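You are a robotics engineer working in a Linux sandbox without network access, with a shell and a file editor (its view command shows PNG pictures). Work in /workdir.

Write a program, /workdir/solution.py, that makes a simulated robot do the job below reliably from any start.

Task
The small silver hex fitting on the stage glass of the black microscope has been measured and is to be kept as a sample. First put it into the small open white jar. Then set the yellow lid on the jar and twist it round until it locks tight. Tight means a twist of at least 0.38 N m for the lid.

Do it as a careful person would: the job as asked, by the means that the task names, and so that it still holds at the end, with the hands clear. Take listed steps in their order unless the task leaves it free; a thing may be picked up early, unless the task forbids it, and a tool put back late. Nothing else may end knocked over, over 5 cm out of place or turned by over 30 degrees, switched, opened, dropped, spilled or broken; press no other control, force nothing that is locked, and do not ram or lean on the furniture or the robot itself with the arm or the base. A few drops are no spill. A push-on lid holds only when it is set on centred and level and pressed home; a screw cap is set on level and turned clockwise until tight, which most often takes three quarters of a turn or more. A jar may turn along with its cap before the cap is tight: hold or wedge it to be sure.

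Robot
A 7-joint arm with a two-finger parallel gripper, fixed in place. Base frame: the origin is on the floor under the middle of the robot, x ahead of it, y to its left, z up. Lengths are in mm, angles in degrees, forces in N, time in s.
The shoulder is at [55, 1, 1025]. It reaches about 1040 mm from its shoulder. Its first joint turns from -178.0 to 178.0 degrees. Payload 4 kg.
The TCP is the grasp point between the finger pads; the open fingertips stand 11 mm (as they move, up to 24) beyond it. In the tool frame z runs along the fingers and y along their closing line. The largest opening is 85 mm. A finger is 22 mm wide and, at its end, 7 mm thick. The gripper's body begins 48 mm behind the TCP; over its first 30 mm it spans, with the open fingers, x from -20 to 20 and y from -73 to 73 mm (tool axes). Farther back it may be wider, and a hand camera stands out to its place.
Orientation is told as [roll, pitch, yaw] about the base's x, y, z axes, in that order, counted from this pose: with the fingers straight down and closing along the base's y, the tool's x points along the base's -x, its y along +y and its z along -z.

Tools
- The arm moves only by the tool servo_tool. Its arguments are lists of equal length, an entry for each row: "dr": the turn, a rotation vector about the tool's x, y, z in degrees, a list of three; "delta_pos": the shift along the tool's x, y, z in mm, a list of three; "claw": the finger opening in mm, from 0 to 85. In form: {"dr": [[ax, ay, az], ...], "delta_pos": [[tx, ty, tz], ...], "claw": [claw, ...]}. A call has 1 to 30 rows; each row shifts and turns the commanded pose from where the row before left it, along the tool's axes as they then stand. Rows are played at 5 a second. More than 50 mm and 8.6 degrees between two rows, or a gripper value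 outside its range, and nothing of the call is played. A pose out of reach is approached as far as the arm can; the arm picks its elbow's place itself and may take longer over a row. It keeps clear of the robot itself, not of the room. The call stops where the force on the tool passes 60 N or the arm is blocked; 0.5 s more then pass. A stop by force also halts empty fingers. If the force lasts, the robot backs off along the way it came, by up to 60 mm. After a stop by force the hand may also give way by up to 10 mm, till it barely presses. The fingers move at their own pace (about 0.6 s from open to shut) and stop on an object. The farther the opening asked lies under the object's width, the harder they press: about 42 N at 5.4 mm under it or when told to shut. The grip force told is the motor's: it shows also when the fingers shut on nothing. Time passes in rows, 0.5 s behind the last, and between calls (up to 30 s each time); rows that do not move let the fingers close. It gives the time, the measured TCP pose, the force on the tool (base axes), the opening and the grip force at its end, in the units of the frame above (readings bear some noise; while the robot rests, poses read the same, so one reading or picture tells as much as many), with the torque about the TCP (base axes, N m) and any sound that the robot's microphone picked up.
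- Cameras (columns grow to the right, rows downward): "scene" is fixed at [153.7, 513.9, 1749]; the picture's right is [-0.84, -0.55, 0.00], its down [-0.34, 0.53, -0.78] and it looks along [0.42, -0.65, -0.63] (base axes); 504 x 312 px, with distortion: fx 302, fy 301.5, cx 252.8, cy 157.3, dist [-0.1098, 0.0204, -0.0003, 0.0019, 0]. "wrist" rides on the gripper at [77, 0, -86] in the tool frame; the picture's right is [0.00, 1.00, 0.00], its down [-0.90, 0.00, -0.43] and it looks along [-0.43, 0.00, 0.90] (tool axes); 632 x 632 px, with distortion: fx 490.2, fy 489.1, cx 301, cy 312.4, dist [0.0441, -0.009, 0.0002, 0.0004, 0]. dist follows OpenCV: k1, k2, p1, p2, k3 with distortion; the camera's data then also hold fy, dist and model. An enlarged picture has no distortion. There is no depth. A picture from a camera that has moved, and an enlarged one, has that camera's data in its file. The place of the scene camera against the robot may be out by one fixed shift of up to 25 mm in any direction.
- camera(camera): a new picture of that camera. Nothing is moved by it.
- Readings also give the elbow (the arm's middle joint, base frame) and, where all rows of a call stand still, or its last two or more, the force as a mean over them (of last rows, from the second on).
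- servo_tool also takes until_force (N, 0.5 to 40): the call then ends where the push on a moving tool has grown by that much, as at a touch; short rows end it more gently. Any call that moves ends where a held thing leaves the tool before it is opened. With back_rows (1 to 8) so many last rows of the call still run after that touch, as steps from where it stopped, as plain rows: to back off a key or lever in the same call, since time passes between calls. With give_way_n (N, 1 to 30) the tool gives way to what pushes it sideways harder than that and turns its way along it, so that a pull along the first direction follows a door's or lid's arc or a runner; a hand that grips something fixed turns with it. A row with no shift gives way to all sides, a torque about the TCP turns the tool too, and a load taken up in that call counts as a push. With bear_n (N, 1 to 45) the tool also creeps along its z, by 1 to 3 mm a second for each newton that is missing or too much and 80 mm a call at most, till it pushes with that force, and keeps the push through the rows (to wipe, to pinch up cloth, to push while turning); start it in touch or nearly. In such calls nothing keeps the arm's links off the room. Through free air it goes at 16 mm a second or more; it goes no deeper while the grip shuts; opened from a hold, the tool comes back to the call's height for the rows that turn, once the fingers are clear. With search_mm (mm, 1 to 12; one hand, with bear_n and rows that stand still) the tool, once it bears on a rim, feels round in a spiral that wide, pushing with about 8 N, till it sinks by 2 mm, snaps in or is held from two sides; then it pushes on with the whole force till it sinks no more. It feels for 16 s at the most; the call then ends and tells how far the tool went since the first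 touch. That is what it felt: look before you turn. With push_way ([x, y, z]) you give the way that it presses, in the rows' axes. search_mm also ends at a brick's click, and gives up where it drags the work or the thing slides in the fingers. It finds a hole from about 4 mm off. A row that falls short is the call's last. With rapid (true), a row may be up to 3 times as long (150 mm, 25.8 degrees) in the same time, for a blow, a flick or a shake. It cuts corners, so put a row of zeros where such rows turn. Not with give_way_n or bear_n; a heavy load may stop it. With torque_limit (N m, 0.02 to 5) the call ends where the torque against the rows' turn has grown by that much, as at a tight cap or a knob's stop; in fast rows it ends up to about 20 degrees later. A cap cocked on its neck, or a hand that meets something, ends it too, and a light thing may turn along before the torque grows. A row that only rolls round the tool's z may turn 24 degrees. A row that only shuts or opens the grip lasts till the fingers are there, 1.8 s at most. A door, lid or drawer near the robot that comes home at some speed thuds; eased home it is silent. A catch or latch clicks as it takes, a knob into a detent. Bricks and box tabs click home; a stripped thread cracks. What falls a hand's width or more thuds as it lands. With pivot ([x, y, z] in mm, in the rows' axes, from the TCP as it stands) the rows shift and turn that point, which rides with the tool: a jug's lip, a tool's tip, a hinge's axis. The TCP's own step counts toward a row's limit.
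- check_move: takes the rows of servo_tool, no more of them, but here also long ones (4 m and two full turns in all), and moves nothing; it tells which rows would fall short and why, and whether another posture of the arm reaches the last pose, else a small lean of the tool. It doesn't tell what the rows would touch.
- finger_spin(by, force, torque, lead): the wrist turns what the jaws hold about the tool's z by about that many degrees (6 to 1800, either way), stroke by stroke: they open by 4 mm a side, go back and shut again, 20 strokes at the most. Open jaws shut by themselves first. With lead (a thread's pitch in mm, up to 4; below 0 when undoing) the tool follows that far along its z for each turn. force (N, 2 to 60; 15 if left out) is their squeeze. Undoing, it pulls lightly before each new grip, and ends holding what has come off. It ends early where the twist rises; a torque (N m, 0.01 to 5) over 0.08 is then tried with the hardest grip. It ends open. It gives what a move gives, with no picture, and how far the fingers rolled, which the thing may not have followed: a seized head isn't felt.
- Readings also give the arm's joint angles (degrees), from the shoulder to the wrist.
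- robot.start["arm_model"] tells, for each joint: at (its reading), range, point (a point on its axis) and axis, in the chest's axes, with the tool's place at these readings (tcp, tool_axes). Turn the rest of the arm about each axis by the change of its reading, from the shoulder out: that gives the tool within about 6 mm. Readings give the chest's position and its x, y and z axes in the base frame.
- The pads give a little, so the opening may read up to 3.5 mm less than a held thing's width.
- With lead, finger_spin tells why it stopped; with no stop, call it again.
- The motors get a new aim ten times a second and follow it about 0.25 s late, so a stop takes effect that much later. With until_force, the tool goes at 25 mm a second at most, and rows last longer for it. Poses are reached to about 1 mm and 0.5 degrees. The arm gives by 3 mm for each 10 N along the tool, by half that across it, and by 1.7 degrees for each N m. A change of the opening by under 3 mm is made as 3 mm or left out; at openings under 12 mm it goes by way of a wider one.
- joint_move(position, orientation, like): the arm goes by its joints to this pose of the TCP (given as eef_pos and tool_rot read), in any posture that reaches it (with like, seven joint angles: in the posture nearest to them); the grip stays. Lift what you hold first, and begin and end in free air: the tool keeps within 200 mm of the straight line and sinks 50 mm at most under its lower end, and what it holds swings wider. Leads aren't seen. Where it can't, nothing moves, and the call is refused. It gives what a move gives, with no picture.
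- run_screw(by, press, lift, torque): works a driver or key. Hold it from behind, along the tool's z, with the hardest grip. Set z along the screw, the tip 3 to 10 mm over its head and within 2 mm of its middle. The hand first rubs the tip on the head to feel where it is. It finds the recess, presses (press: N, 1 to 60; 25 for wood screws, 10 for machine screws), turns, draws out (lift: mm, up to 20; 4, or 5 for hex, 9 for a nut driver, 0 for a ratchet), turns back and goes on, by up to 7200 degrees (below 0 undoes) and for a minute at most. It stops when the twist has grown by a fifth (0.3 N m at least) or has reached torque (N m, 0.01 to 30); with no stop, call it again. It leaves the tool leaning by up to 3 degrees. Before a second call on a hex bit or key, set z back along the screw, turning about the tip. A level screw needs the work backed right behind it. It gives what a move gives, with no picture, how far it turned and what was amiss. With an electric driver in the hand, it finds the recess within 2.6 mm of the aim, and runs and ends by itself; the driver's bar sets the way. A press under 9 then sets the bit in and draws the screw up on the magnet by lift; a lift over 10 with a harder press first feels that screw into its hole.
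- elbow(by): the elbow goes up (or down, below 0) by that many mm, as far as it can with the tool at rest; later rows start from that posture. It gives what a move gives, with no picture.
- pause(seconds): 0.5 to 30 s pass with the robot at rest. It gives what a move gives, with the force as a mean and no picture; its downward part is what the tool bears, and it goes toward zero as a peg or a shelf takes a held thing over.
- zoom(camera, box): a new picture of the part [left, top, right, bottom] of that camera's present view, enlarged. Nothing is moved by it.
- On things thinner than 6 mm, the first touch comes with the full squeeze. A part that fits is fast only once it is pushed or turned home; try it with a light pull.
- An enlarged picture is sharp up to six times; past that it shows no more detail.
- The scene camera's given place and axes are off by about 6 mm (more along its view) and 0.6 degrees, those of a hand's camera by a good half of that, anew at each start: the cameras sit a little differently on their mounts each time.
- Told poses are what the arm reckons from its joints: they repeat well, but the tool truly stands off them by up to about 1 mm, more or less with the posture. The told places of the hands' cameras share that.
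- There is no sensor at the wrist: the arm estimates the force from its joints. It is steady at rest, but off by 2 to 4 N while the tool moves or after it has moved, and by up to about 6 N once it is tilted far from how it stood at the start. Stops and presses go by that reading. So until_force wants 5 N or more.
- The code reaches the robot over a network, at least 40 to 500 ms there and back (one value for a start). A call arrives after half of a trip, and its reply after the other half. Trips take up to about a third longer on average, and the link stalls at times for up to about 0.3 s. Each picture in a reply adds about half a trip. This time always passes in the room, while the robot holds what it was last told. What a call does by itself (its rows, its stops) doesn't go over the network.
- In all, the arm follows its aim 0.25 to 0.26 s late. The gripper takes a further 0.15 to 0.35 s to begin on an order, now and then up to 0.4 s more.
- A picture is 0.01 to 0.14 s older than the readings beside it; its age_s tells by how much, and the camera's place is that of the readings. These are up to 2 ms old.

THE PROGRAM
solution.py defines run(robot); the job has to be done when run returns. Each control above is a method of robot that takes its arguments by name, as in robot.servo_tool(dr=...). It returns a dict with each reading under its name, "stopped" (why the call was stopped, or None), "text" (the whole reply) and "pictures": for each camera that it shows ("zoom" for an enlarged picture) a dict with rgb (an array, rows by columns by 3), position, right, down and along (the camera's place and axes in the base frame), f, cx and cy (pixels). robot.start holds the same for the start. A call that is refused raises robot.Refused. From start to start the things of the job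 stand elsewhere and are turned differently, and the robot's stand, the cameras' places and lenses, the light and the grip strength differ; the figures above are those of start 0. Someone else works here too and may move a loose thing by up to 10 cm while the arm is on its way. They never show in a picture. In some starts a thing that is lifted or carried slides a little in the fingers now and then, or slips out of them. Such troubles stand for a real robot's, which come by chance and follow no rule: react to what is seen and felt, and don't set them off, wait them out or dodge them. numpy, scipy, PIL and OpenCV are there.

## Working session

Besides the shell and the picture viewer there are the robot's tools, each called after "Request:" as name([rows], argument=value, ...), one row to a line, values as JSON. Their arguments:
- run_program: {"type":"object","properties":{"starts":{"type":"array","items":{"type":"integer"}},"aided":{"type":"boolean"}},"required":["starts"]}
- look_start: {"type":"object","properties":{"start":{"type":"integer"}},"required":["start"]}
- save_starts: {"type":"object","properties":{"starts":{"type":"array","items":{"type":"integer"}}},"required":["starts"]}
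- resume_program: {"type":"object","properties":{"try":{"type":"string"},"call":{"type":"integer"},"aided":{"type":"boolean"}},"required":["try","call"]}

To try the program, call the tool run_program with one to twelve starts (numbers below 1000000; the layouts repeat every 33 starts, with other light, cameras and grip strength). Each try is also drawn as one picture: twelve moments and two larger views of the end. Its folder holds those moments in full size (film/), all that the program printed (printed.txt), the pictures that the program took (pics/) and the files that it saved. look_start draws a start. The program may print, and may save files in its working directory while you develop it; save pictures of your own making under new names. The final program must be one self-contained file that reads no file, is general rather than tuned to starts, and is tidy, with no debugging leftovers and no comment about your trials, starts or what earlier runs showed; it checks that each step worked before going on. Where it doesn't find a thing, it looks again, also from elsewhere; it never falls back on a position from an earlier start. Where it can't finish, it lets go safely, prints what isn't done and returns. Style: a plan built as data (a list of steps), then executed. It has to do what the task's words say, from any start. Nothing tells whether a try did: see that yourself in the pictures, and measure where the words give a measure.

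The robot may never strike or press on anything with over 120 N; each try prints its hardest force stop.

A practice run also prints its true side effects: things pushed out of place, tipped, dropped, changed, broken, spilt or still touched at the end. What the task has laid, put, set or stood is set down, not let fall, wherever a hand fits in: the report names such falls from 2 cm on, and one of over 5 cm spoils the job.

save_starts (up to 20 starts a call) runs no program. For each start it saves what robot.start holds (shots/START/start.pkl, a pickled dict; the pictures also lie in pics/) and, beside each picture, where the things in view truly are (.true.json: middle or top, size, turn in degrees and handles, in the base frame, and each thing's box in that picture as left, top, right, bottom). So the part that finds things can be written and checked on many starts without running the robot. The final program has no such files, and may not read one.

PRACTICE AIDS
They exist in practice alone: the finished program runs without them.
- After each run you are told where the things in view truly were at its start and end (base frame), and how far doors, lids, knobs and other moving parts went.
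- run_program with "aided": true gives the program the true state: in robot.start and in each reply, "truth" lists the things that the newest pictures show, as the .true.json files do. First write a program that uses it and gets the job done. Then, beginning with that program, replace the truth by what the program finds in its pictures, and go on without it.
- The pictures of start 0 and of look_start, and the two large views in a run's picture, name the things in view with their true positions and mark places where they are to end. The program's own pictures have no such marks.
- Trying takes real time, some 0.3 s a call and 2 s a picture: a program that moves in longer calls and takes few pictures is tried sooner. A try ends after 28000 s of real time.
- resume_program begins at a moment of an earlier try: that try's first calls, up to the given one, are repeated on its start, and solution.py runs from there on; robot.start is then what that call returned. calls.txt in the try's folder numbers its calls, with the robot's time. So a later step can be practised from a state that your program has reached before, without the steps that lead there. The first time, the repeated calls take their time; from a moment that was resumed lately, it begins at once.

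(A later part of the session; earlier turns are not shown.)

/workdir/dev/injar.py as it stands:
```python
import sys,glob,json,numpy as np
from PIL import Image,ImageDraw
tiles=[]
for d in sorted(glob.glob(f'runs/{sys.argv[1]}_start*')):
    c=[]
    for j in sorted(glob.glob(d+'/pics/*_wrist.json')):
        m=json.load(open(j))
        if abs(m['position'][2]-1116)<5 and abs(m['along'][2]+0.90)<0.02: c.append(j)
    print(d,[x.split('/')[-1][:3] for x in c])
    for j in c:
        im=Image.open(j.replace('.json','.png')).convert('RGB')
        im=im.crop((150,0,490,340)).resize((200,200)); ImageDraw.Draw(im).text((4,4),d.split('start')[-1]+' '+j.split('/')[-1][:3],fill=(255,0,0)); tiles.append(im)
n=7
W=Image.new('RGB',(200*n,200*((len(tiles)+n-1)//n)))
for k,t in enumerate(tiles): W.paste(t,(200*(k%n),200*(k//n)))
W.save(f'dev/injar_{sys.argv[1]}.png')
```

View /workdir/dev/injar_091.png

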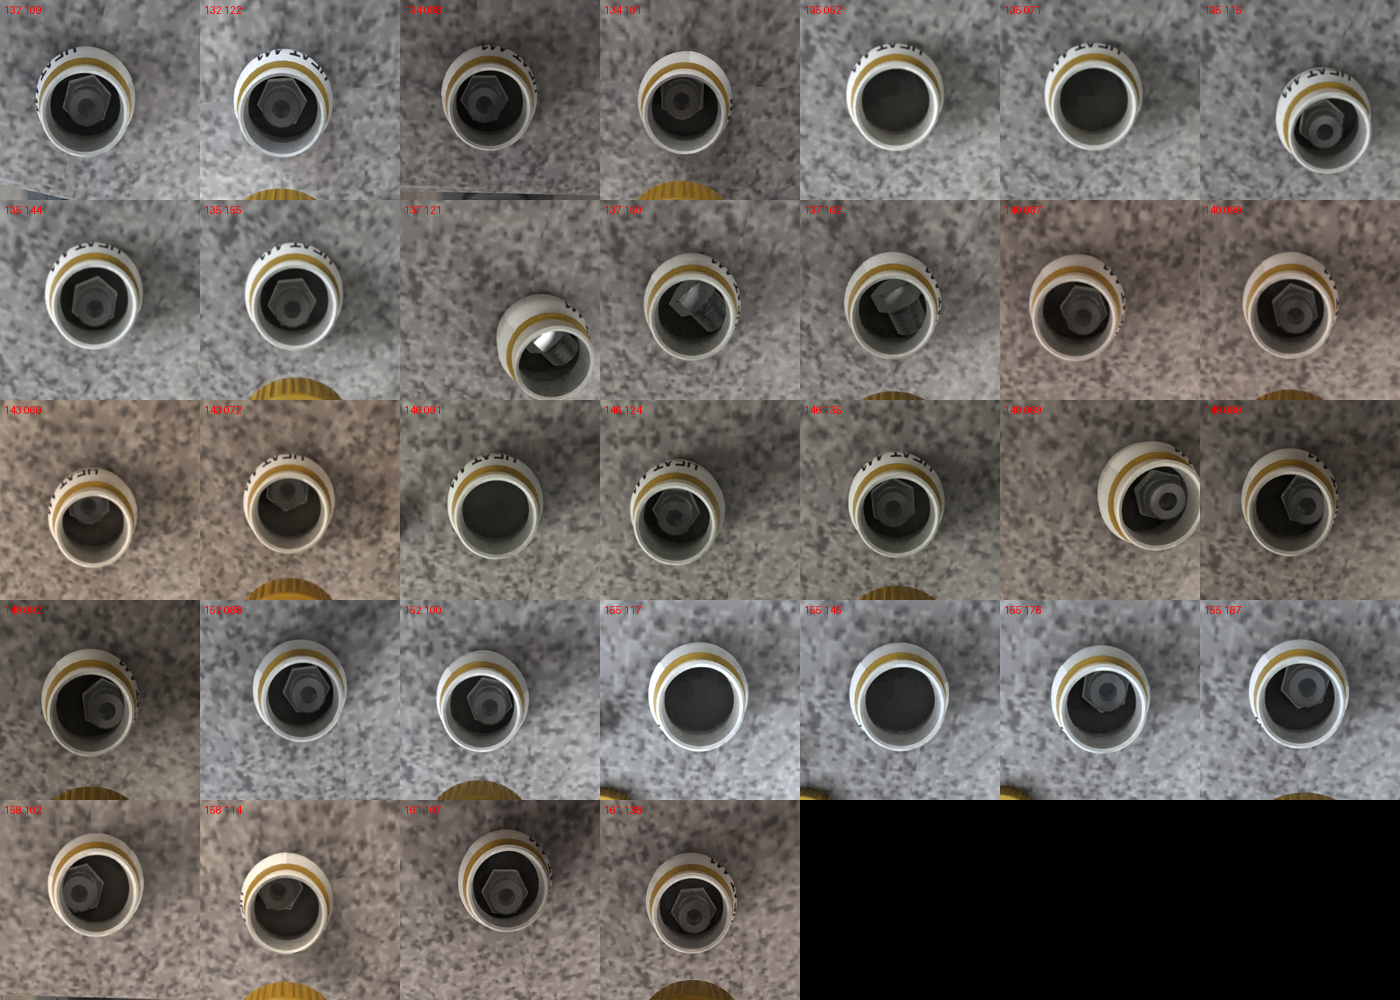

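View /workdir/runs/091_start155/film.png

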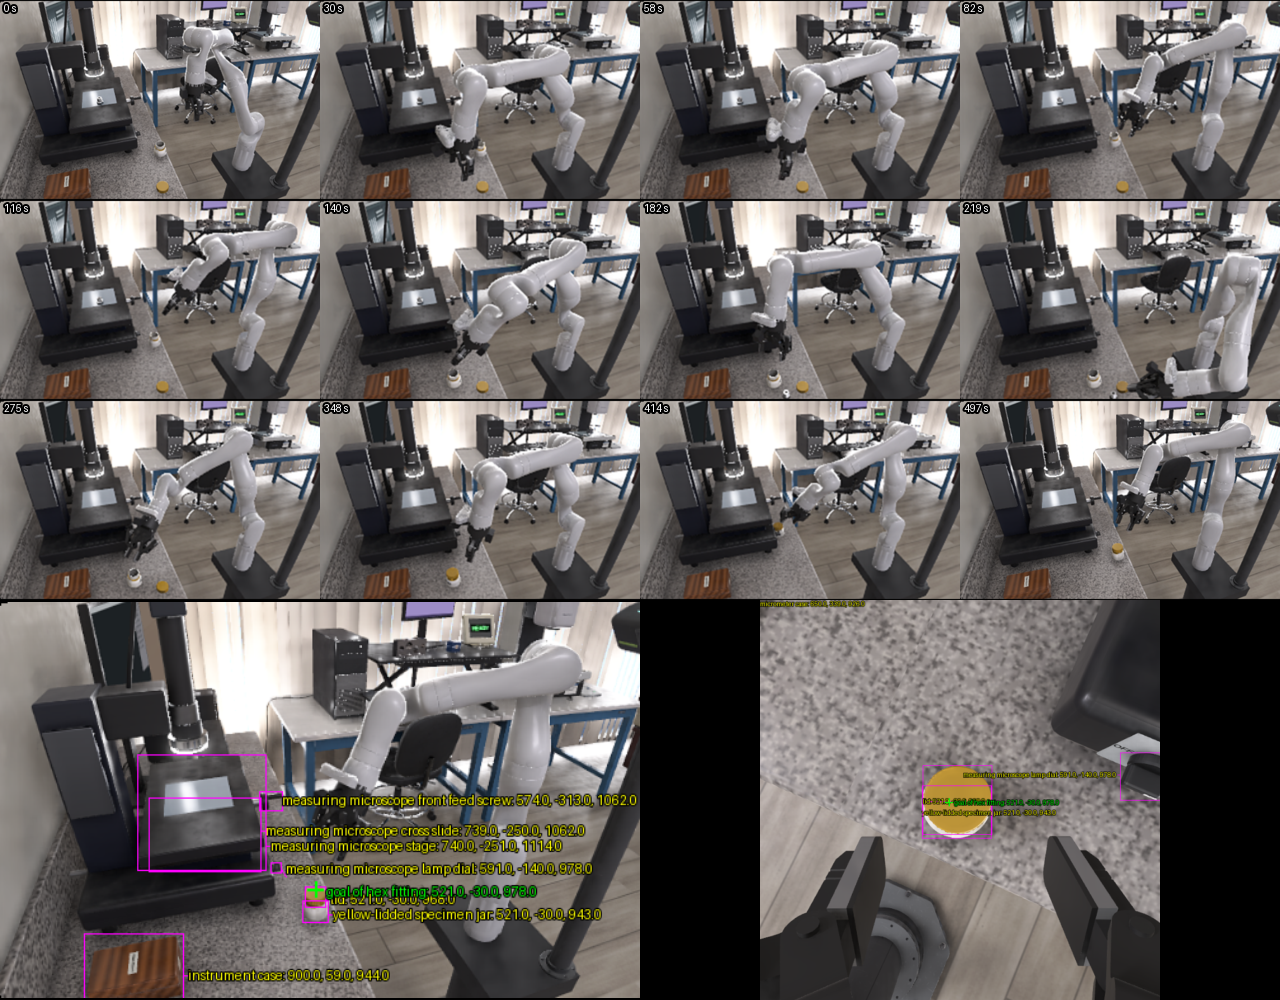

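Request:
run_program(starts=[138,141,144,147,150,153,156,159,162,4321,50505,777777])

```text
start 138: the program ran to its end; ended at 365 s after 194 calls; force stops 0; side effects: none; picture: runs/092_start138/film.png
truly, at the start (base frame, mm): hex fitting middle [681.0, -208.0, 1155.0], turned 79.0 degrees; yellow-lidded specimen jar middle [635.0, 289.0, 943.0], turned 84.0 degrees; measuring microscope lamp dial middle [541.0, -90.0, 978.0], turned to 180.0 degrees (shut 0.0, open 180.0); measuring microscope front feed screw middle [524.0, -263.0, 1062.0], turned to 0.0 degrees (shut -3600.0, open 3600.0); measuring microscope stage middle [690.0, -201.0, 1114.0], slid to 0.0 (shut -20.0, open 20.0); measuring microscope cross slide middle [689.0, -200.0, 1062.0], slid to 0.0 (shut -20.0, open 20.0); measuring microscope head middle [735.0, -200.0, 1423.0], slid to 10.0 (shut 0.0, open 40.0); measuring microscope side feed screw middle [693.0, -466.0, 1124.0], turned to 0.0 degrees (shut -3600.0, open 3600.0); fourth counter unit shallow drawer middle [630.0, -310.0, 765.0], slid to 0.0 (shut 0.0, open 394.0)
truly, at the end (base frame, mm): yellow-lidded specimen jar middle [634.0, 290.0, 943.0], turned -117.0 degrees; lid middle [634.0, 290.0, 968.0], turned 169.0 degrees; instrument case middle [850.0, 242.0, 944.0], turned -90.0 degrees; instrument case middle [799.0, 442.0, 927.0], turned -92.0 degrees; micrometer case middle [600.0, 522.0, 926.0], turned -90.0 degrees; outside micrometer middle [600.0, 517.0, 935.0], turned -90.0 degrees; third counter unit shallow drawer middle [630.0, 155.0, 766.0], slid to 0.0 (shut 0.0, open 394.0); measuring microscope lamp dial middle [541.0, -90.0, 978.0], turned to 180.0 degrees (shut 0.0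, open 180.0); digital indicator data button middle [741.0, 625.0, 1069.0], slid to -0.0 (shut 0.0, open 3.0); digital indicator power button middle [741.0, 655.0, 1069.0], slid to -0.0 (shut 0.0, open 3.0); digital indicator head middle [797.0, 639.0, 1079.0], slid to 60.0 (shut 0.0, open 60.0)
truly, parts that move: measuring microscope lamp dial turns from 0 (shut) to 180 (open) degrees: 180 at the start, 180 to 180 on the way, 180 at the end; measuring microscope front feed screw turns from -3600 (shut) to 3600 (open) degrees: 0 at the start, 0 to 0 on the way, 0 at the end; measuring microscope stage slides from -20 (shut) to 20 (open) mm: 0 at the start, 0 to 0 on the way, 0 at the end; measuring microscope cross slide slides from -20 (shut) to 20 (open) mm: 0 at the start, 0 to 0 on the way, 0 at the end; measuring microscope head slides from 0 (shut) to 40 (open) mm: 10 at the start, 10 to 10 on the way, 10 at the end; measuring microscope side feed screw turns from -3600 (shut) to 3600 (open) degrees: 0 at the start, 0 to 0 on the way, 0 at the end; fourth counter unit shallow drawer slides from 0 (shut) to 394 (open) mm: 0 at the start, 0 to 0 on the way, 0 at the end; third counter unit shallow drawer slides from 0 (shut) to 394 (open) mm: 0 at the start, 0 to 0 on the way, 0 at the end
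The lid bore a twist of 0.45 N m.
The lid bore a twist of 0.49 N m.
The lid bore a twist of 0.49 N m.
The fitting is in the jar and the lid is tight.

start 141: the program ran to its end; ended at 355 s after 183 calls; force stops 0; side effects: none; picture: runs/092_start141/film.png
truly, at the start (base frame, mm): hex fitting middle [633.0, -252.0, 1155.0], turned -97.0 degrees; yellow-lidded specimen jar middle [521.0, 139.0, 943.0], turned -55.0 degrees; measuring microscope lamp dial middle [541.0, -90.0, 978.0], turned to 180.0 degrees (shut 0.0, open 180.0); lid middle [500.0, 322.0, 921.0], turned -90.0 degrees; measuring microscope stage middle [690.0, -201.0, 1114.0], slid to 0.0 (shut -20.0, open 20.0); measuring microscope cross slide middle [689.0, -200.0, 1062.0], slid to 0.0 (shut -20.0, open 20.0); measuring microscope front feed screw middle [524.0, -263.0, 1062.0], turned to 0.0 degrees (shut -3600.0, open 3600.0); third counter unit shallow drawer middle [630.0, 155.0, 766.0], slid to 0.0 (shut 0.0, open 394.0); instrument case middle [850.0, 242.0, 944.0], turned -90.0 degrees
truly, at the end (base frame, mm): yellow-lidded specimen jar middle [521.0, 140.0, 943.0], turned 106.0 degrees; lid middle [521.0, 140.0, 968.0], turned 172.0 degrees; measuring microscope lamp dial middle [541.0, -90.0, 978.0], turned to 180.0 degrees (shut 0.0, open 180.0); measuring microscope stage middle [690.0, -201.0, 1114.0], slid to 0.0 (shut -20.0, open 20.0); measuring microscope front feed screw middle [524.0, -263.0, 1062.0], turned to 0.0 degrees (shut -3600.0, open 3600.0); instrument case middle [850.0, 242.0, 944.0], turned -90.0 degrees
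truly, parts that move: measuring microscope lamp dial turns from 0 (shut) to 180 (open) degrees: 180 at the start, 180 to 180 on the way, 180 at the end; measuring microscope stage slides from -20 (shut) to 20 (open) mm: 0 at the start, 0 to 0 on the way, 0 at the end; measuring microscope cross slide slides from -20 (shut) to 20 (open) mm: 0 at the start, 0 to 0 on the way, 0 at the end; measuring microscope front feed screw turns from -3600 (shut) to 3600 (open) degrees: 0 at the start, 0 to 0 on the way, 0 at the end; third counter unit shallow drawer slides from 0 (shut) to 394 (open) mm: 0 at the start, 0 to 0 on the way, 0 at the end; measuring microscope head slides from 0 (shut) to 40 (open) mm: 10 at the start, 10 to 10 on the way, 10 at the end; measuring microscope side feed screw turns from -3600 (shut) to 3600 (open) degrees: 0 at the start, 0 to 0 on the way, 0 at the end; fourth counter unit shallow drawer slides from 0 (shut) to 394 (open) mm: 0 at the start, 0 to 0 on the way, 0 at the end
put the fitting into the jar: the jar is not where it was
The lid bore a twist of 0.57 N m.
The lid bore a twist of 0.53 N m.
The lid bore a twist of 0.62 N m.
The fitting is in the jar and the lid is tight.

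start 144: the program ran to its end; ended at 863 s after 472 calls; force stops 1, the hardest at 60 N; side effects: none; picture: runs/092_start144/film.png
truly, at the start (base frame, mm): hex fitting middle [705.0, 17.0, 1155.0], turned 160.0 degrees; yellow-lidded specimen jar middle [504.0, 276.0, 943.0], turned -21.0 degrees; measuring microscope front feed screw middle [524.0, -13.0, 1062.0], turned to 0.0 degrees (shut -3600.0, open 3600.0); measuring microscope stage middle [690.0, 49.0, 1114.0], slid to 0.0 (shut -20.0, open 20.0); measuring microscope cross slide middle [689.0, 50.0, 1062.0], slid to 0.0 (shut -20.0, open 20.0); fourth counter unit shallow drawer middle [630.0, -60.0, 765.0], slid to 0.0 (shut 0.0, open 394.0)
truly, at the end (base frame, mm): yellow-lidded specimen jar middle [506.0, 275.0, 943.0], turned 45.0 degrees; lid middle [506.0, 275.0, 968.0], turned 121.0 degrees; measuring microscope lamp dial middle [541.0, 160.0, 978.0], turned to 180.0 degrees (shut 0.0, open 180.0); measuring microscope front feed screw middle [524.0, -13.0, 1062.0], turned to 0.0 degrees (shut -3600.0, open 3600.0); measuring microscope cross slide middle [689.0, 50.0, 1062.0], slid to 0.0 (shut -20.0, open 20.0); measuring microscope stage middle [690.0, 49.0, 1114.0], slid to 0.0 (shut -20.0, open 20.0); instrument case middle [850.0, 435.0, 944.0], turned -90.0 degrees
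truly, parts that move: measuring microscope front feed screw turns from -3600 (shut) to 3600 (open) degrees: 0 at the start, 0 to 0 on the way, 0 at the end; measuring microscope stage slides from -20 (shut) to 20 (open) mm: 0 at the start, 0 to 0 on the way, 0 at the end; measuring microscope cross slide slides from -20 (shut) to 20 (open) mm: 0 at the start, 0 to 0 on the way, 0 at the end; fourth counter unit shallow drawer slides from 0 (shut) to 394 (open) mm: 0 at the start, 0 to 0 on the way, 0 at the end; measuring microscope head slides from 0 (shut) to 40 (open) mm: 10 at the start, 10 to 10 on the way, 10 at the end; measuring microscope side feed screw turns from -3600 (shut) to 3600 (open) degrees: 0 at the start, 0 to 0 on the way, 0 at the end; measuring microscope power button slides from 0 (shut) to 3 (open) mm: -0 at the start, -0 to -0 on the way, -0 at the end; measuring microscope zero button slides from 0 (shut) to 3 (open) mm: -0 at the start, -0 to -0 on the way, -0 at the end
put the fitting into the jar: the arm did not get there (stopped in row 22: the held thing left the tool; the commanded pose is now the measured one)
shift the fitting to where it can be taken: the fingers did not shut on the fitting
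shift the fitting to where it can be taken: the fingers did not shut on the fitting
shift the fitting to where it can be taken: the fingers did not shut on the fitting
shift the fitting to where it can be taken: the fingers did not shut on the fitting
shift the fitting to where it can be taken: the arm did not get there (stopped in row 8: the held thing left the tool; the commanded pose is now the measured one)
shift the fitting to where it can be taken: the arm did not get there (stopped in row 7: the held thing left the tool; the commanded pose is now the measured one)
take the fitting: the arm did not get there (stopped in row 3: the held thing left the tool; the commanded pose is now the measured one)
put the fitting into the jar: the jar is not where it was
The lid bore a twist of 0.27 N m.
twist the lid tight: the push on the lid's edge grew too hard
The lid bore a twist of 0.37 N m.
The lid bore a twist of 0.54 N m.
The lid bore a twist of 0.44 N m.
The lid bore a twist of 0.60 N m.
The fitting is in the jar and the lid is tight.

start 147: the program ran to its end; ended at 349 s after 203 calls; force stops 0; side effects: none; picture: runs/092_start147/film.png
truly, at the start (base frame, mm): hex fitting middle [728.0, -202.0, 1155.0], turned -112.0 degrees; yellow-lidded specimen jar middle [667.0, 45.0, 943.0], turned 175.0 degrees; measuring microscope lamp dial middle [591.0, -140.0, 978.0], turned to 180.0 degrees (shut 0.0, open 180.0); lid middle [602.0, 170.0, 921.0], turned -90.0 degrees; measuring microscope front feed screw middle [574.0, -313.0, 1062.0], turned to 0.0 degrees (shut -3600.0, open 3600.0); measuring microscope stage middle [740.0, -251.0, 1114.0], slid to 0.0 (shut -20.0, open 20.0)
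truly, at the end (base frame, mm): yellow-lidded specimen jar middle [660.0, 44.0, 943.0], turned -65.0 degrees; lid middle [660.0, 44.0, 968.0], turned -145.0 degrees; measuring microscope stage middle [740.0, -251.0, 1114.0], slid to 0.0 (shut -20.0, open 20.0); measuring microscope cross slide middle [739.0, -250.0, 1062.0], slid to 0.0 (shut -20.0, open 20.0); instrument case middle [952.0, 90.0, 944.0], turned -90.0 degrees; measuring microscope front feed screw middle [574.0, -313.0, 1062.0], turned to 0.0 degrees (shut -3600.0, open 3600.0); micrometer case middle [702.0, 370.0, 926.0], turned -90.0 degrees; outside micrometer middle [702.0, 365.0, 935.0], turned -90.0 degrees; instrument case middle [902.0, 290.0, 927.0], turned -93.0 degrees
truly, parts that move: measuring microscope lamp dial turns from 0 (shut) to 180 (open) degrees: 180 at the start, 180 to 180 on the way, 180 at the end; measuring microscope front feed screw turns from -3600 (shut) to 3600 (open) degrees: 0 at the start, 0 to 0 on the way, 0 at the end; measuring microscope stage slides from -20 (shut) to 20 (open) mm: 0 at the start, 0 to 0 on the way, 0 at the end; measuring microscope head slides from 0 (shut) to 40 (open) mm: 10 at the start, 10 to 10 on the way, 10 at the end; measuring microscope cross slide slides from -20 (shut) to 20 (open) mm: 0 at the start, 0 to 0 on the way, 0 at the end; third counter unit shallow drawer slides from 0 (shut) to 394 (open) mm: 0 at the start, 0 to 0 on the way, 0 at the end; measuring microscope side feed screw turns from -3600 (shut) to 3600 (open) degrees: 0 at the start, 0 to 0 on the way, 0 at the end; fourth counter unit shallow drawer slides from 0 (shut) to 394 (open) mm: 0 at the start, 0 to 0 on the way, 0 at the end
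put the fitting into the jar: the jar is not where it was
The lid bore a twist of 0.58 N m.
The lid bore a twist of 0.49 N m.
The lid bore a twist of 0.61 N m.
The fitting is in the jar and the lid is tight.

start 150: the program ran to its end; ended at 330 s after 187 calls; force stops 0; side effects: none; picture: runs/092_start150/film.png
truly, at the start (base frame, mm): hex fitting middle [762.0, -266.0, 1155.0], turned -152.0 degrees; yellow-lidded specimen jar middle [690.0, 118.0, 943.0], turned -58.0 degrees; measuring microscope lamp dial middle [591.0, -140.0, 978.0], turned to 180.0 degrees (shut 0.0, open 180.0); lid middle [550.0, 233.0, 921.0], turned -90.0 degrees; measuring microscope front feed screw middle [574.0, -313.0, 1062.0], turned to 0.0 degrees (shut -3600.0, open 3600.0)
truly, at the end (base frame, mm): yellow-lidded specimen jar middle [690.0, 118.0, 943.0], turned 81.0 degrees; lid middle [690.0, 118.0, 968.0], turned 150.0 degrees; instrument case middle [900.0, 153.0, 944.0], turned -90.0 degrees; instrument case middle [850.0, 353.0, 927.0], turned -93.0 degrees; measuring microscope stage middle [740.0, -251.0, 1114.0], slid to 0.0 (shut -20.0, open 20.0); micrometer case middle [650.0, 433.0, 926.0], turned -90.0 degrees; measuring microscope front feed screw middle [574.0, -313.0, 1062.0], turned to 0.0 degrees (shut -3600.0, open 3600.0)
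truly, parts that move: measuring microscope lamp dial turns from 0 (shut) to 180 (open) degrees: 180 at the start, 180 to 180 on the way, 180 at the end; measuring microscope front feed screw turns from -3600 (shut) to 3600 (open) degrees: 0 at the start, 0 to 0 on the way, 0 at the end; measuring microscope head slides from 0 (shut) to 40 (open) mm: 10 at the start, 10 to 10 on the way, 10 at the end; measuring microscope stage slides from -20 (shut) to 20 (open) mm: 0 at the start, 0 to 0 on the way, 0 at the end; measuring microscope cross slide slides from -20 (shut) to 20 (open) mm: 0 at the start, 0 to 0 on the way, 0 at the end; third counter unit shallow drawer slides from 0 (shut) to 394 (open) mm: 0 at the start, 0 to 0 on the way, 0 at the end; measuring microscope side feed screw turns from -3600 (shut) to 3600 (open) degrees: 0 at the start, 0 to 0 on the way, 0 at the end; fourth counter unit shallow drawer slides from 0 (shut) to 394 (open) mm: 0 at the start, 0 to 0 on the way, 0 at the end
make room round the jar: the jar is not where it was
The lid bore a twist of 0.49 N m.
The lid bore a twist of 0.58 N m.
The lid bore a twist of 0.51 N m.
The fitting is in the jar and the lid is tight.

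start 153: the program ran to its end; ended at 370 s after 208 calls; force stops 0; side effects: none; picture: runs/092_start153/film.png
truly, at the start (base frame, mm): hex fitting middle [705.0, 197.0, 1155.0], turned -68.0 degrees; yellow-lidded specimen jar middle [400.0, 348.0, 943.0], turned -2.0 degrees; measuring microscope lamp dial middle [481.0, 142.0, 978.0], turned to 180.0 degrees (shut 0.0, open 180.0); measuring microscope front feed screw middle [591.0, 8.0, 1062.0], turned to 0.0 degrees (shut -3600.0, open 3600.0); measuring microscope stage middle [665.0, 169.0, 1114.0], slid to 0.0 (shut -20.0, open 20.0); measuring microscope cross slide middle [664.0, 169.0, 1062.0], slid to 0.0 (shut -20.0, open 20.0); lid middle [265.0, 364.0, 921.0], turned -45.0 degrees
truly, at the end (base frame, mm): yellow-lidded specimen jar middle [399.0, 349.0, 943.0], turned 157.0 degrees; lid middle [399.0, 349.0, 968.0], turned -141.0 degrees; measuring microscope cross slide middle [664.0, 169.0, 1062.0], slid to 0.0 (shut -20.0, open 20.0); measuring microscope stage middle [665.0, 169.0, 1114.0], slid to 0.0 (shut -20.0, open 20.0); instrument case middle [569.0, 555.0, 944.0], turned -45.0 degrees; micrometer case middle [194.0, 576.0, 926.0], turned -45.0 degrees; measuring microscope front feed screw middle [591.0, 8.0, 1062.0], turned to 0.0 degrees (shut -3600.0, open 3600.0)
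truly, parts that move: measuring microscope lamp dial turns from 0 (shut) to 180 (open) degrees: 180 at the start, 180 to 180 on the way, 180 at the end; measuring microscope front feed screw turns from -3600 (shut) to 3600 (open) degrees: 0 at the start, 0 to 0 on the way, 0 at the end; measuring microscope stage slides from -20 (shut) to 20 (open) mm: 0 at the start, 0 to 0 on the way, 0 at the end; measuring microscope cross slide slides from -20 (shut) to 20 (open) mm: 0 at the start, 0 to 0 on the way, 0 at the end; measuring microscope head slides from 0 (shut) to 40 (open) mm: 10 at the start, 10 to 10 on the way, 10 at the end; measuring microscope side feed screw turns from -3600 (shut) to 3600 (open) degrees: 0 at the start, 0 to 0 on the way, 0 at the end; fourth counter unit shallow drawer slides from 0 (shut) to 394 (open) mm: 0 at the start, 0 to 0 on the way, 0 at the end
put the fitting into the jar: the jar is not where it was
The lid bore a twist of 0.55 N m.
The lid bore a twist of 0.48 N m.
The lid bore a twist of 0.56 N m.
The fitting is in the jar and the lid is tight.

start 156: the program ran to its end; ended at 359 s after 187 calls; force stops 0; side effects: none; picture: runs/092_start156/film.png
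truly, at the start (base frame, mm): hex fitting middle [676.0, -247.0, 1155.0], turned 23.0 degrees; yellow-lidded specimen jar middle [528.0, 19.0, 943.0], turned 165.0 degrees; measuring microscope lamp dial middle [491.0, -190.0, 978.0], turned to 180.0 degrees (shut 0.0, open 180.0); lid middle [502.0, 120.0, 921.0], turned -90.0 degrees; measuring microscope front feed screw middle [474.0, -363.0, 1062.0], turned to 0.0 degrees (shut -3600.0, open 3600.0); measuring microscope stage middle [640.0, -301.0, 1114.0], slid to 0.0 (shut -20.0, open 20.0); measuring microscope cross slide middle [639.0, -300.0, 1062.0], slid to 0.0 (shut -20.0, open 20.0); third counter unit shallow drawer middle [580.0, 55.0, 766.0], slid to 0.0 (shut 0.0, open 394.0)
truly, at the end (base frame, mm): yellow-lidded specimen jar middle [528.0, 21.0, 943.0], turned -68.0 degrees; lid middle [528.0, 21.0, 968.0], turned 141.0 degrees; measuring microscope cross slide middle [639.0, -300.0, 1062.0], slid to 0.0 (shut -20.0, open 20.0); measuring microscope stage middle [640.0, -301.0, 1114.0], slid to 0.0 (shut -20.0, open 20.0); measuring microscope front feed screw middle [474.0, -363.0, 1062.0], turned to 0.0 degrees (shut -3600.0, open 3600.0); micrometer case middle [602.0, 320.0, 926.0], turned -90.0 degrees; outside micrometer middle [602.0, 315.0, 935.0], turned -90.0 degrees; instrument case middle [852.0, 40.0, 944.0], turned -90.0 degrees; instrument case middle [802.0, 240.0, 927.0], turned -93.0 degrees
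truly, parts that move: measuring microscope lamp dial turns from 0 (shut) to 180 (open) degrees: 180 at the start, 180 to 180 on the way, 180 at the end; measuring microscope front feed screw turns from -3600 (shut) to 3600 (open) degrees: 0 at the start, 0 to 0 on the way, 0 at the end; measuring microscope stage slides from -20 (shut) to 20 (open) mm: 0 at the start, 0 to 0 on the way, 0 at the end; measuring microscope cross slide slides from -20 (shut) to 20 (open) mm: 0 at the start, 0 to 0 on the way, 0 at the end; third counter unit shallow drawer slides from 0 (shut) to 394 (open) mm: 0 at the start, 0 to 0 on the way, 0 at the end; measuring microscope head slides from 0 (shut) to 40 (open) mm: 10 at the start, 10 to 10 on the way, 10 at the end; measuring microscope side feed screw turns from -3600 (shut) to 3600 (open) degrees: 0 at the start, 0 to 0 on the way, 0 at the end; fourth counter unit shallow drawer slides from 0 (shut) to 394 (open) mm: 0 at the start, 0 to 0 on the way, 0 at the end
take the fitting: the fitting is not as it was
The lid bore a twist of 0.49 N m.
The lid bore a twist of 0.54 N m.
The lid bore a twist of 0.47 N m.
The fitting is in the jar and the lid is tight.

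start 159: the program ran to its end; ended at 441 s after 225 calls; force stops 0; side effects: none; picture: runs/092_start159/film.png
truly, at the start (base frame, mm): hex fitting middle [664.0, -303.0, 1155.0], turned 135.0 degrees; yellow-lidded specimen jar middle [618.0, 129.0, 943.0], turned -143.0 degrees; measuring microscope lamp dial middle [541.0, -140.0, 978.0], turned to 180.0 degrees (shut 0.0, open 180.0); lid middle [542.0, 170.0, 921.0], turned -90.0 degrees; measuring microscope front feed screw middle [524.0, -313.0, 1062.0], turned to 0.0 degrees (shut -3600.0, open 3600.0); measuring microscope stage middle [690.0, -251.0, 1114.0], slid to 0.0 (shut -20.0, open 20.0); measuring microscope cross slide middle [689.0, -250.0, 1062.0], slid to 0.0 (shut -20.0, open 20.0)
truly, at the end (base frame, mm): yellow-lidded specimen jar middle [617.0, 130.0, 943.0], turned -20.0 degrees; lid middle [617.0, 130.0, 968.0], turned 139.0 degrees; micrometer case middle [642.0, 370.0, 926.0], turned -90.0 degrees; outside micrometer middle [642.0, 365.0, 935.0], turned -90.0 degrees; instrument case middle [892.0, 90.0, 944.0], turned -90.0 degrees; instrument case middle [842.0, 290.0, 927.0], turned -93.0 degrees; measuring microscope cross slide middle [689.0, -250.0, 1062.0], slid to 0.0 (shut -20.0, open 20.0); measuring microscope stage middle [690.0, -251.0, 1114.0], slid to 0.0 (shut -20.0, open 20.0)
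truly, parts that move: measuring microscope lamp dial turns from 0 (shut) to 180 (open) degrees: 180 at the start, 180 to 180 on the way, 180 at the end; measuring microscope front feed screw turns from -3600 (shut) to 3600 (open) degrees: 0 at the start, 0 to 0 on the way, 0 at the end; measuring microscope stage slides from -20 (shut) to 20 (open) mm: 0 at the start, 0 to 0 on the way, 0 at the end; measuring microscope cross slide slides from -20 (shut) to 20 (open) mm: 0 at the start, 0 to 0 on the way, 0 at the end; measuring microscope head slides from 0 (shut) to 40 (open) mm: 10 at the start, 10 to 10 on the way, 10 at the end; third counter unit shallow drawer slides from 0 (shut) to 394 (open) mm: 0 at the start, 0 to 0 on the way, 0 at the end; measuring microscope side feed screw turns from -3600 (shut) to 3600 (open) degrees: 0 at the start, 0 to 0 on the way, 0 at the end; fourth counter unit shallow drawer slides from 0 (shut) to 394 (open) mm: 0 at the start, 0 to 0 on the way, 0 at the end
take the fitting: the fitting is not as it was
The lid bore a twist of 0.49 N m.
The lid bore a twist of 0.50 N m.
The lid bore a twist of 0.53 N m.
The fitting is in the jar and the lid is tight.

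start 162: the program ran to its end; ended at 437 s after 206 calls; force stops 0; side effects: none; picture: runs/092_start162/film.png
truly, at the start (base frame, mm): hex fitting middle [704.0, -258.0, 1155.0], turned 63.0 degrees; yellow-lidded specimen jar middle [536.0, -32.0, 943.0], turned 72.0 degrees; measuring microscope lamp dial middle [541.0, -140.0, 978.0], turned to 180.0 degrees (shut 0.0, open 180.0); measuring microscope front feed screw middle [524.0, -313.0, 1062.0], turned to 0.0 degrees (shut -3600.0, open 3600.0); lid middle [560.0, 170.0, 921.0], turned -90.0 degrees; measuring microscope stage middle [690.0, -251.0, 1114.0], slid to 0.0 (shut -20.0, open 20.0); measuring microscope cross slide middle [689.0, -250.0, 1062.0], slid to 0.0 (shut -20.0, open 20.0)
truly, at the end (base frame, mm): yellow-lidded specimen jar middle [538.0, -28.0, 943.0], turned 99.0 degrees; lid middle [538.0, -28.0, 968.0], turned 98.0 degrees; measuring microscope lamp dial middle [541.0, -140.0, 978.0], turned to 180.0 degrees (shut 0.0, open 180.0); measuring microscope cross slide middle [689.0, -250.0, 1062.0], slid to 0.0 (shut -20.0, open 20.0); measuring microscope stage middle [690.0, -251.0, 1114.0], slid to 0.0 (shut -20.0, open 20.0); measuring microscope front feed screw middle [524.0, -313.0, 1062.0], turned to 0.0 degrees (shut -3600.0, open 3600.0); instrument case middle [910.0, 90.0, 944.0], turned -90.0 degrees; micrometer case middle [660.0, 370.0, 926.0], turned -90.0 degrees
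truly, parts that move: measuring microscope lamp dial turns from 0 (shut) to 180 (open) degrees: 180 at the start, 180 to 180 on the way, 180 at the end; measuring microscope front feed screw turns from -3600 (shut) to 3600 (open) degrees: 0 at the start, 0 to 0 on the way, 0 at the end; measuring microscope stage slides from -20 (shut) to 20 (open) mm: 0 at the start, 0 to 0 on the way, 0 at the end; measuring microscope cross slide slides from -20 (shut) to 20 (open) mm: 0 at the start, 0 to 0 on the way, 0 at the end; measuring microscope head slides from 0 (shut) to 40 (open) mm: 10 at the start, 10 to 10 on the way, 10 at the end; third counter unit shallow drawer slides from 0 (shut) to 394 (open) mm: 0 at the start, 0 to 0 on the way, 0 at the end; measuring microscope side feed screw turns from -3600 (shut) to 3600 (open) degrees: 0 at the start, 0 to 0 on the way, 0 at the end; fourth counter unit shallow drawer slides from 0 (shut) to 394 (open) mm: 0 at the start, 0 to 0 on the way, 0 at the end
make room round the jar: the jar is not where it was
The lid bore a twist of 0.50 N m.
The lid bore a twist of 0.52 N m.
The lid bore a twist of 0.54 N m.
The fitting is in the jar and the lid is tight.

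start 4321: the program ran to its end; ended at 317 s after 171 calls; force stops 0; side effects: none; picture: runs/092_start4321/film.png
truly, at the start (base frame, mm): hex fitting middle [620.0, -166.0, 1155.0], turned -71.0 degrees; yellow-lidded specimen jar middle [469.0, 227.0, 943.0], turned 124.0 degrees; measuring microscope lamp dial middle [491.0, -90.0, 978.0], turned to 180.0 degrees (shut 0.0, open 180.0); measuring microscope stage middle [640.0, -201.0, 1114.0], slid to 0.0 (shut -20.0, open 20.0); measuring microscope front feed screw middle [474.0, -263.0, 1062.0], turned to 0.0 degrees (shut -3600.0, open 3600.0); measuring microscope cross slide middle [639.0, -200.0, 1062.0], slid to 0.0 (shut -20.0, open 20.0); measuring microscope head middle [685.0, -200.0, 1423.0], slid to 10.0 (shut 0.0, open 40.0); fourth counter unit shallow drawer middle [580.0, -310.0, 765.0], slid to 0.0 (shut 0.0, open 394.0); third counter unit shallow drawer middle [580.0, 155.0, 766.0], slid to 0.0 (shut 0.0, open 394.0)
truly, at the end (base frame, mm): yellow-lidded specimen jar middle [470.0, 223.0, 943.0], turned -85.0 degrees; lid middle [470.0, 223.0, 968.0], turned 168.0 degrees; third counter unit shallow drawer middle [580.0, 155.0, 766.0], slid to 0.0 (shut 0.0, open 394.0); instrument case middle [800.0, 245.0, 944.0], turned -90.0 degrees; micrometer case middle [550.0, 525.0, 926.0], turned -90.0 degrees; outside micrometer middle [550.0, 520.0, 935.0], turned -90.0 degrees; instrument case middle [749.0, 445.0, 927.0], turned -92.0 degrees; measuring microscope stage middle [640.0, -201.0, 1114.0], slid to 0.0 (shut -20.0, open 20.0); measuring microscope cross slide middle [639.0, -200.0, 1062.0], slid to 0.0 (shut -20.0, open 20.0)
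truly, parts that move: measuring microscope lamp dial turns from 0 (shut) to 180 (open) degrees: 180 at the start, 180 to 180 on the way, 180 at the end; measuring microscope stage slides from -20 (shut) to 20 (open) mm: 0 at the start, 0 to 0 on the way, 0 at the end; measuring microscope front feed screw turns from -3600 (shut) to 3600 (open) degrees: 0 at the start, 0 to 0 on the way, 0 at the end; measuring microscope cross slide slides from -20 (shut) to 20 (open) mm: 0 at the start, 0 to 0 on the way, 0 at the end; measuring microscope head slides from 0 (shut) to 40 (open) mm: 10 at the start, 10 to 10 on the way, 10 at the end; fourth counter unit shallow drawer slides from 0 (shut) to 394 (open) mm: 0 at the start, 0 to 0 on the way, 0 at the end; third counter unit shallow drawer slides from 0 (shut) to 394 (open) mm: 0 at the start, 0 to 0 on the way, 0 at the end; measuring microscope side feed screw turns from -3600 (shut) to 3600 (open) degrees: 0 at the start, 0 to 0 on the way, 0 at the end
The lid bore a twist of 0.49 N m.
The lid bore a twist of 0.55 N m.
The lid bore a twist of 0.56 N m.
The fitting is in the jar and the lid is tight.

start 50505: the program ran to its end; ended at 344 s after 195 calls; force stops 0; side effects: none; picture: runs/092_start50505/film.png
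truly, at the start (base frame, mm): hex fitting middle [728.0, -202.0, 1155.0], turned -112.0 degrees; yellow-lidded specimen jar middle [667.0, 45.0, 943.0], turned 175.0 degrees; measuring microscope lamp dial middle [591.0, -140.0, 978.0], turned to 180.0 degrees (shut 0.0, open 180.0); lid middle [602.0, 170.0, 921.0], turned -90.0 degrees; measuring microscope stage middle [740.0, -251.0, 1114.0], slid to 0.0 (shut -20.0, open 20.0)
truly, at the end (base frame, mm): yellow-lidded specimen jar middle [668.0, 45.0, 943.0], turned -103.0 degrees; lid middle [668.0, 45.0, 968.0], turned 155.0 degrees; third counter unit shallow drawer middle [680.0, 105.0, 766.0], slid to 0.0 (shut 0.0, open 394.0); measuring microscope cross slide middle [739.0, -250.0, 1062.0], slid to 0.0 (shut -20.0, open 20.0); measuring microscope stage middle [740.0, -251.0, 1114.0], slid to 0.0 (shut -20.0, open 20.0); instrument case middle [952.0, 90.0, 944.0], turned -90.0 degrees; micrometer case middle [702.0, 370.0, 926.0], turned -90.0 degrees; outside micrometer middle [702.0, 365.0, 935.0], turned -90.0 degrees; instrument case middle [902.0, 290.0, 927.0], turned -93.0 degrees; measuring microscope front feed screw middle [574.0, -313.0, 1062.0], turned to 0.0 degrees (shut -3600.0, open 3600.0)
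truly, parts that move: measuring microscope lamp dial turns from 0 (shut) to 180 (open) degrees: 180 at the start, 180 to 180 on the way, 180 at the end; measuring microscope stage slides from -20 (shut) to 20 (open) mm: 0 at the start, 0 to 0 on the way, 0 at the end; measuring microscope head slides from 0 (shut) to 40 (open) mm: 10 at the start, 10 to 10 on the way, 10 at the end; measuring microscope cross slide slides from -20 (shut) to 20 (open) mm: 0 at the start, 0 to 0 on the way, 0 at the end; measuring microscope front feed screw turns from -3600 (shut) to 3600 (open) degrees: 0 at the start, 0 to 0 on the way, 0 at the end; third counter unit shallow drawer slides from 0 (shut) to 394 (open) mm: 0 at the start, 0 to 0 on the way, 0 at the end; digital indicator data button slides from 0 (shut) to 3 (open) mm: -0 at the start, -0 to -0 on the way, -0 at the end; measuring microscope side feed screw turns from -3600 (shut) to 3600 (open) degrees: 0 at the start, 0 to 0 on the way, 0 at the end
The lid bore a twist of 0.48 N m.
The lid bore a twist of 0.50 N m.
The lid bore a twist of 0.52 N m.
The fitting is in the jar and the lid is tight.

start 777777: the program ran to its end; ended at 476 s after 214 calls; force stops 0; side effects: none; picture: runs/092_start777777/film.png
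truly, at the start (base frame, mm): hex fitting middle [668.0, -235.0, 1155.0], turned 179.0 degrees; yellow-lidded specimen jar middle [479.0, 144.0, 943.0], turned 160.0 degrees; measuring microscope lamp dial middle [541.0, -90.0, 978.0], turned to 180.0 degrees (shut 0.0, open 180.0); lid middle [550.0, 220.0, 921.0], turned -90.0 degrees; measuring microscope front feed screw middle [524.0, -263.0, 1062.0], turned to 0.0 degrees (shut -3600.0, open 3600.0); measuring microscope stage middle [690.0, -201.0, 1114.0], slid to 0.0 (shut -20.0, open 20.0); measuring microscope cross slide middle [689.0, -200.0, 1062.0], slid to 0.0 (shut -20.0, open 20.0)
truly, at the end (base frame, mm): yellow-lidded specimen jar middle [479.0, 143.0, 943.0], turned -32.0 degrees; lid middle [479.0, 143.0, 968.0], turned -145.0 degrees; measuring microscope lamp dial middle [541.0, -90.0, 978.0], turned to 180.0 degrees (shut 0.0, open 180.0); measuring microscope front feed screw middle [524.0, -263.0, 1062.0], turned to 0.0 degrees (shut -3600.0, open 3600.0); micrometer case middle [650.0, 420.0, 926.0], turned -90.0 degrees; measuring microscope cross slide middle [689.0, -200.0, 1062.0], slid to 0.0 (shut -20.0, open 20.0); measuring microscope stage middle [690.0, -201.0, 1114.0], slid to 0.0 (shut -20.0, open 20.0); outside micrometer middle [650.0, 415.0, 935.0], turned -90.0 degrees
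truly, parts that move: measuring microscope lamp dial turns from 0 (shut) to 180 (open) degrees: 180 at the start, 180 to 180 on the way, 180 at the end; measuring microscope front feed screw turns from -3600 (shut) to 3600 (open) degrees: 0 at the start, 0 to 0 on the way, 0 at the end; measuring microscope stage slides from -20 (shut) to 20 (open) mm: 0 at the start, 0 to 0 on the way, 0 at the end; measuring microscope cross slide slides from -20 (shut) to 20 (open) mm: 0 at the start, 0 to 0 on the way, 0 at the end; measuring microscope head slides from 0 (shut) to 40 (open) mm: 10 at the start, 10 to 10 on the way, 10 at the end; third counter unit shallow drawer slides from 0 (shut) to 394 (open) mm: 0 at the start, 0 to 0 on the way, 0 at the end; measuring microscope focus screw turns from 0 (shut) to 1440 (open) degrees: 360 at the start, 360 to 360 on the way, 360 at the end; measuring microscope side feed screw turns from -3600 (shut) to 3600 (open) degrees: 0 at the start, 0 to 0 on the way, 0 at the end
make room round the jar: the jar is not where it was
put the fitting into the jar: the jar is not where it was
The lid bore a twist of 0.43 N m.
The lid bore a twist of 0.52 N m.
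The lid bore a twist of 0.52 N m.
The fitting is in the jar and the lid is tight.
```

```bash
cd /workdir && python dev/injar.py 092
```

```text
runs/092_start138 ['087', '099']
runs/092_start141 ['064', '076', '088']
runs/092_start144 ['120', '145', '167', '190', '212', '240', '265', '290', '321', '330', '352']
runs/092_start147 ['088', '098', '110']
runs/092_start150 ['079', '091']
runs/092_start153 ['094', '104', '116']
runs/092_start156 ['047', '082', '094']
runs/092_start159 ['047', '123', '135']
runs/092_start162 ['104', '117']
runs/092_start4321 ['061', '075']
runs/092_start50505 ['086', '099']
runs/092_start777777 ['103', '114', '127']
```

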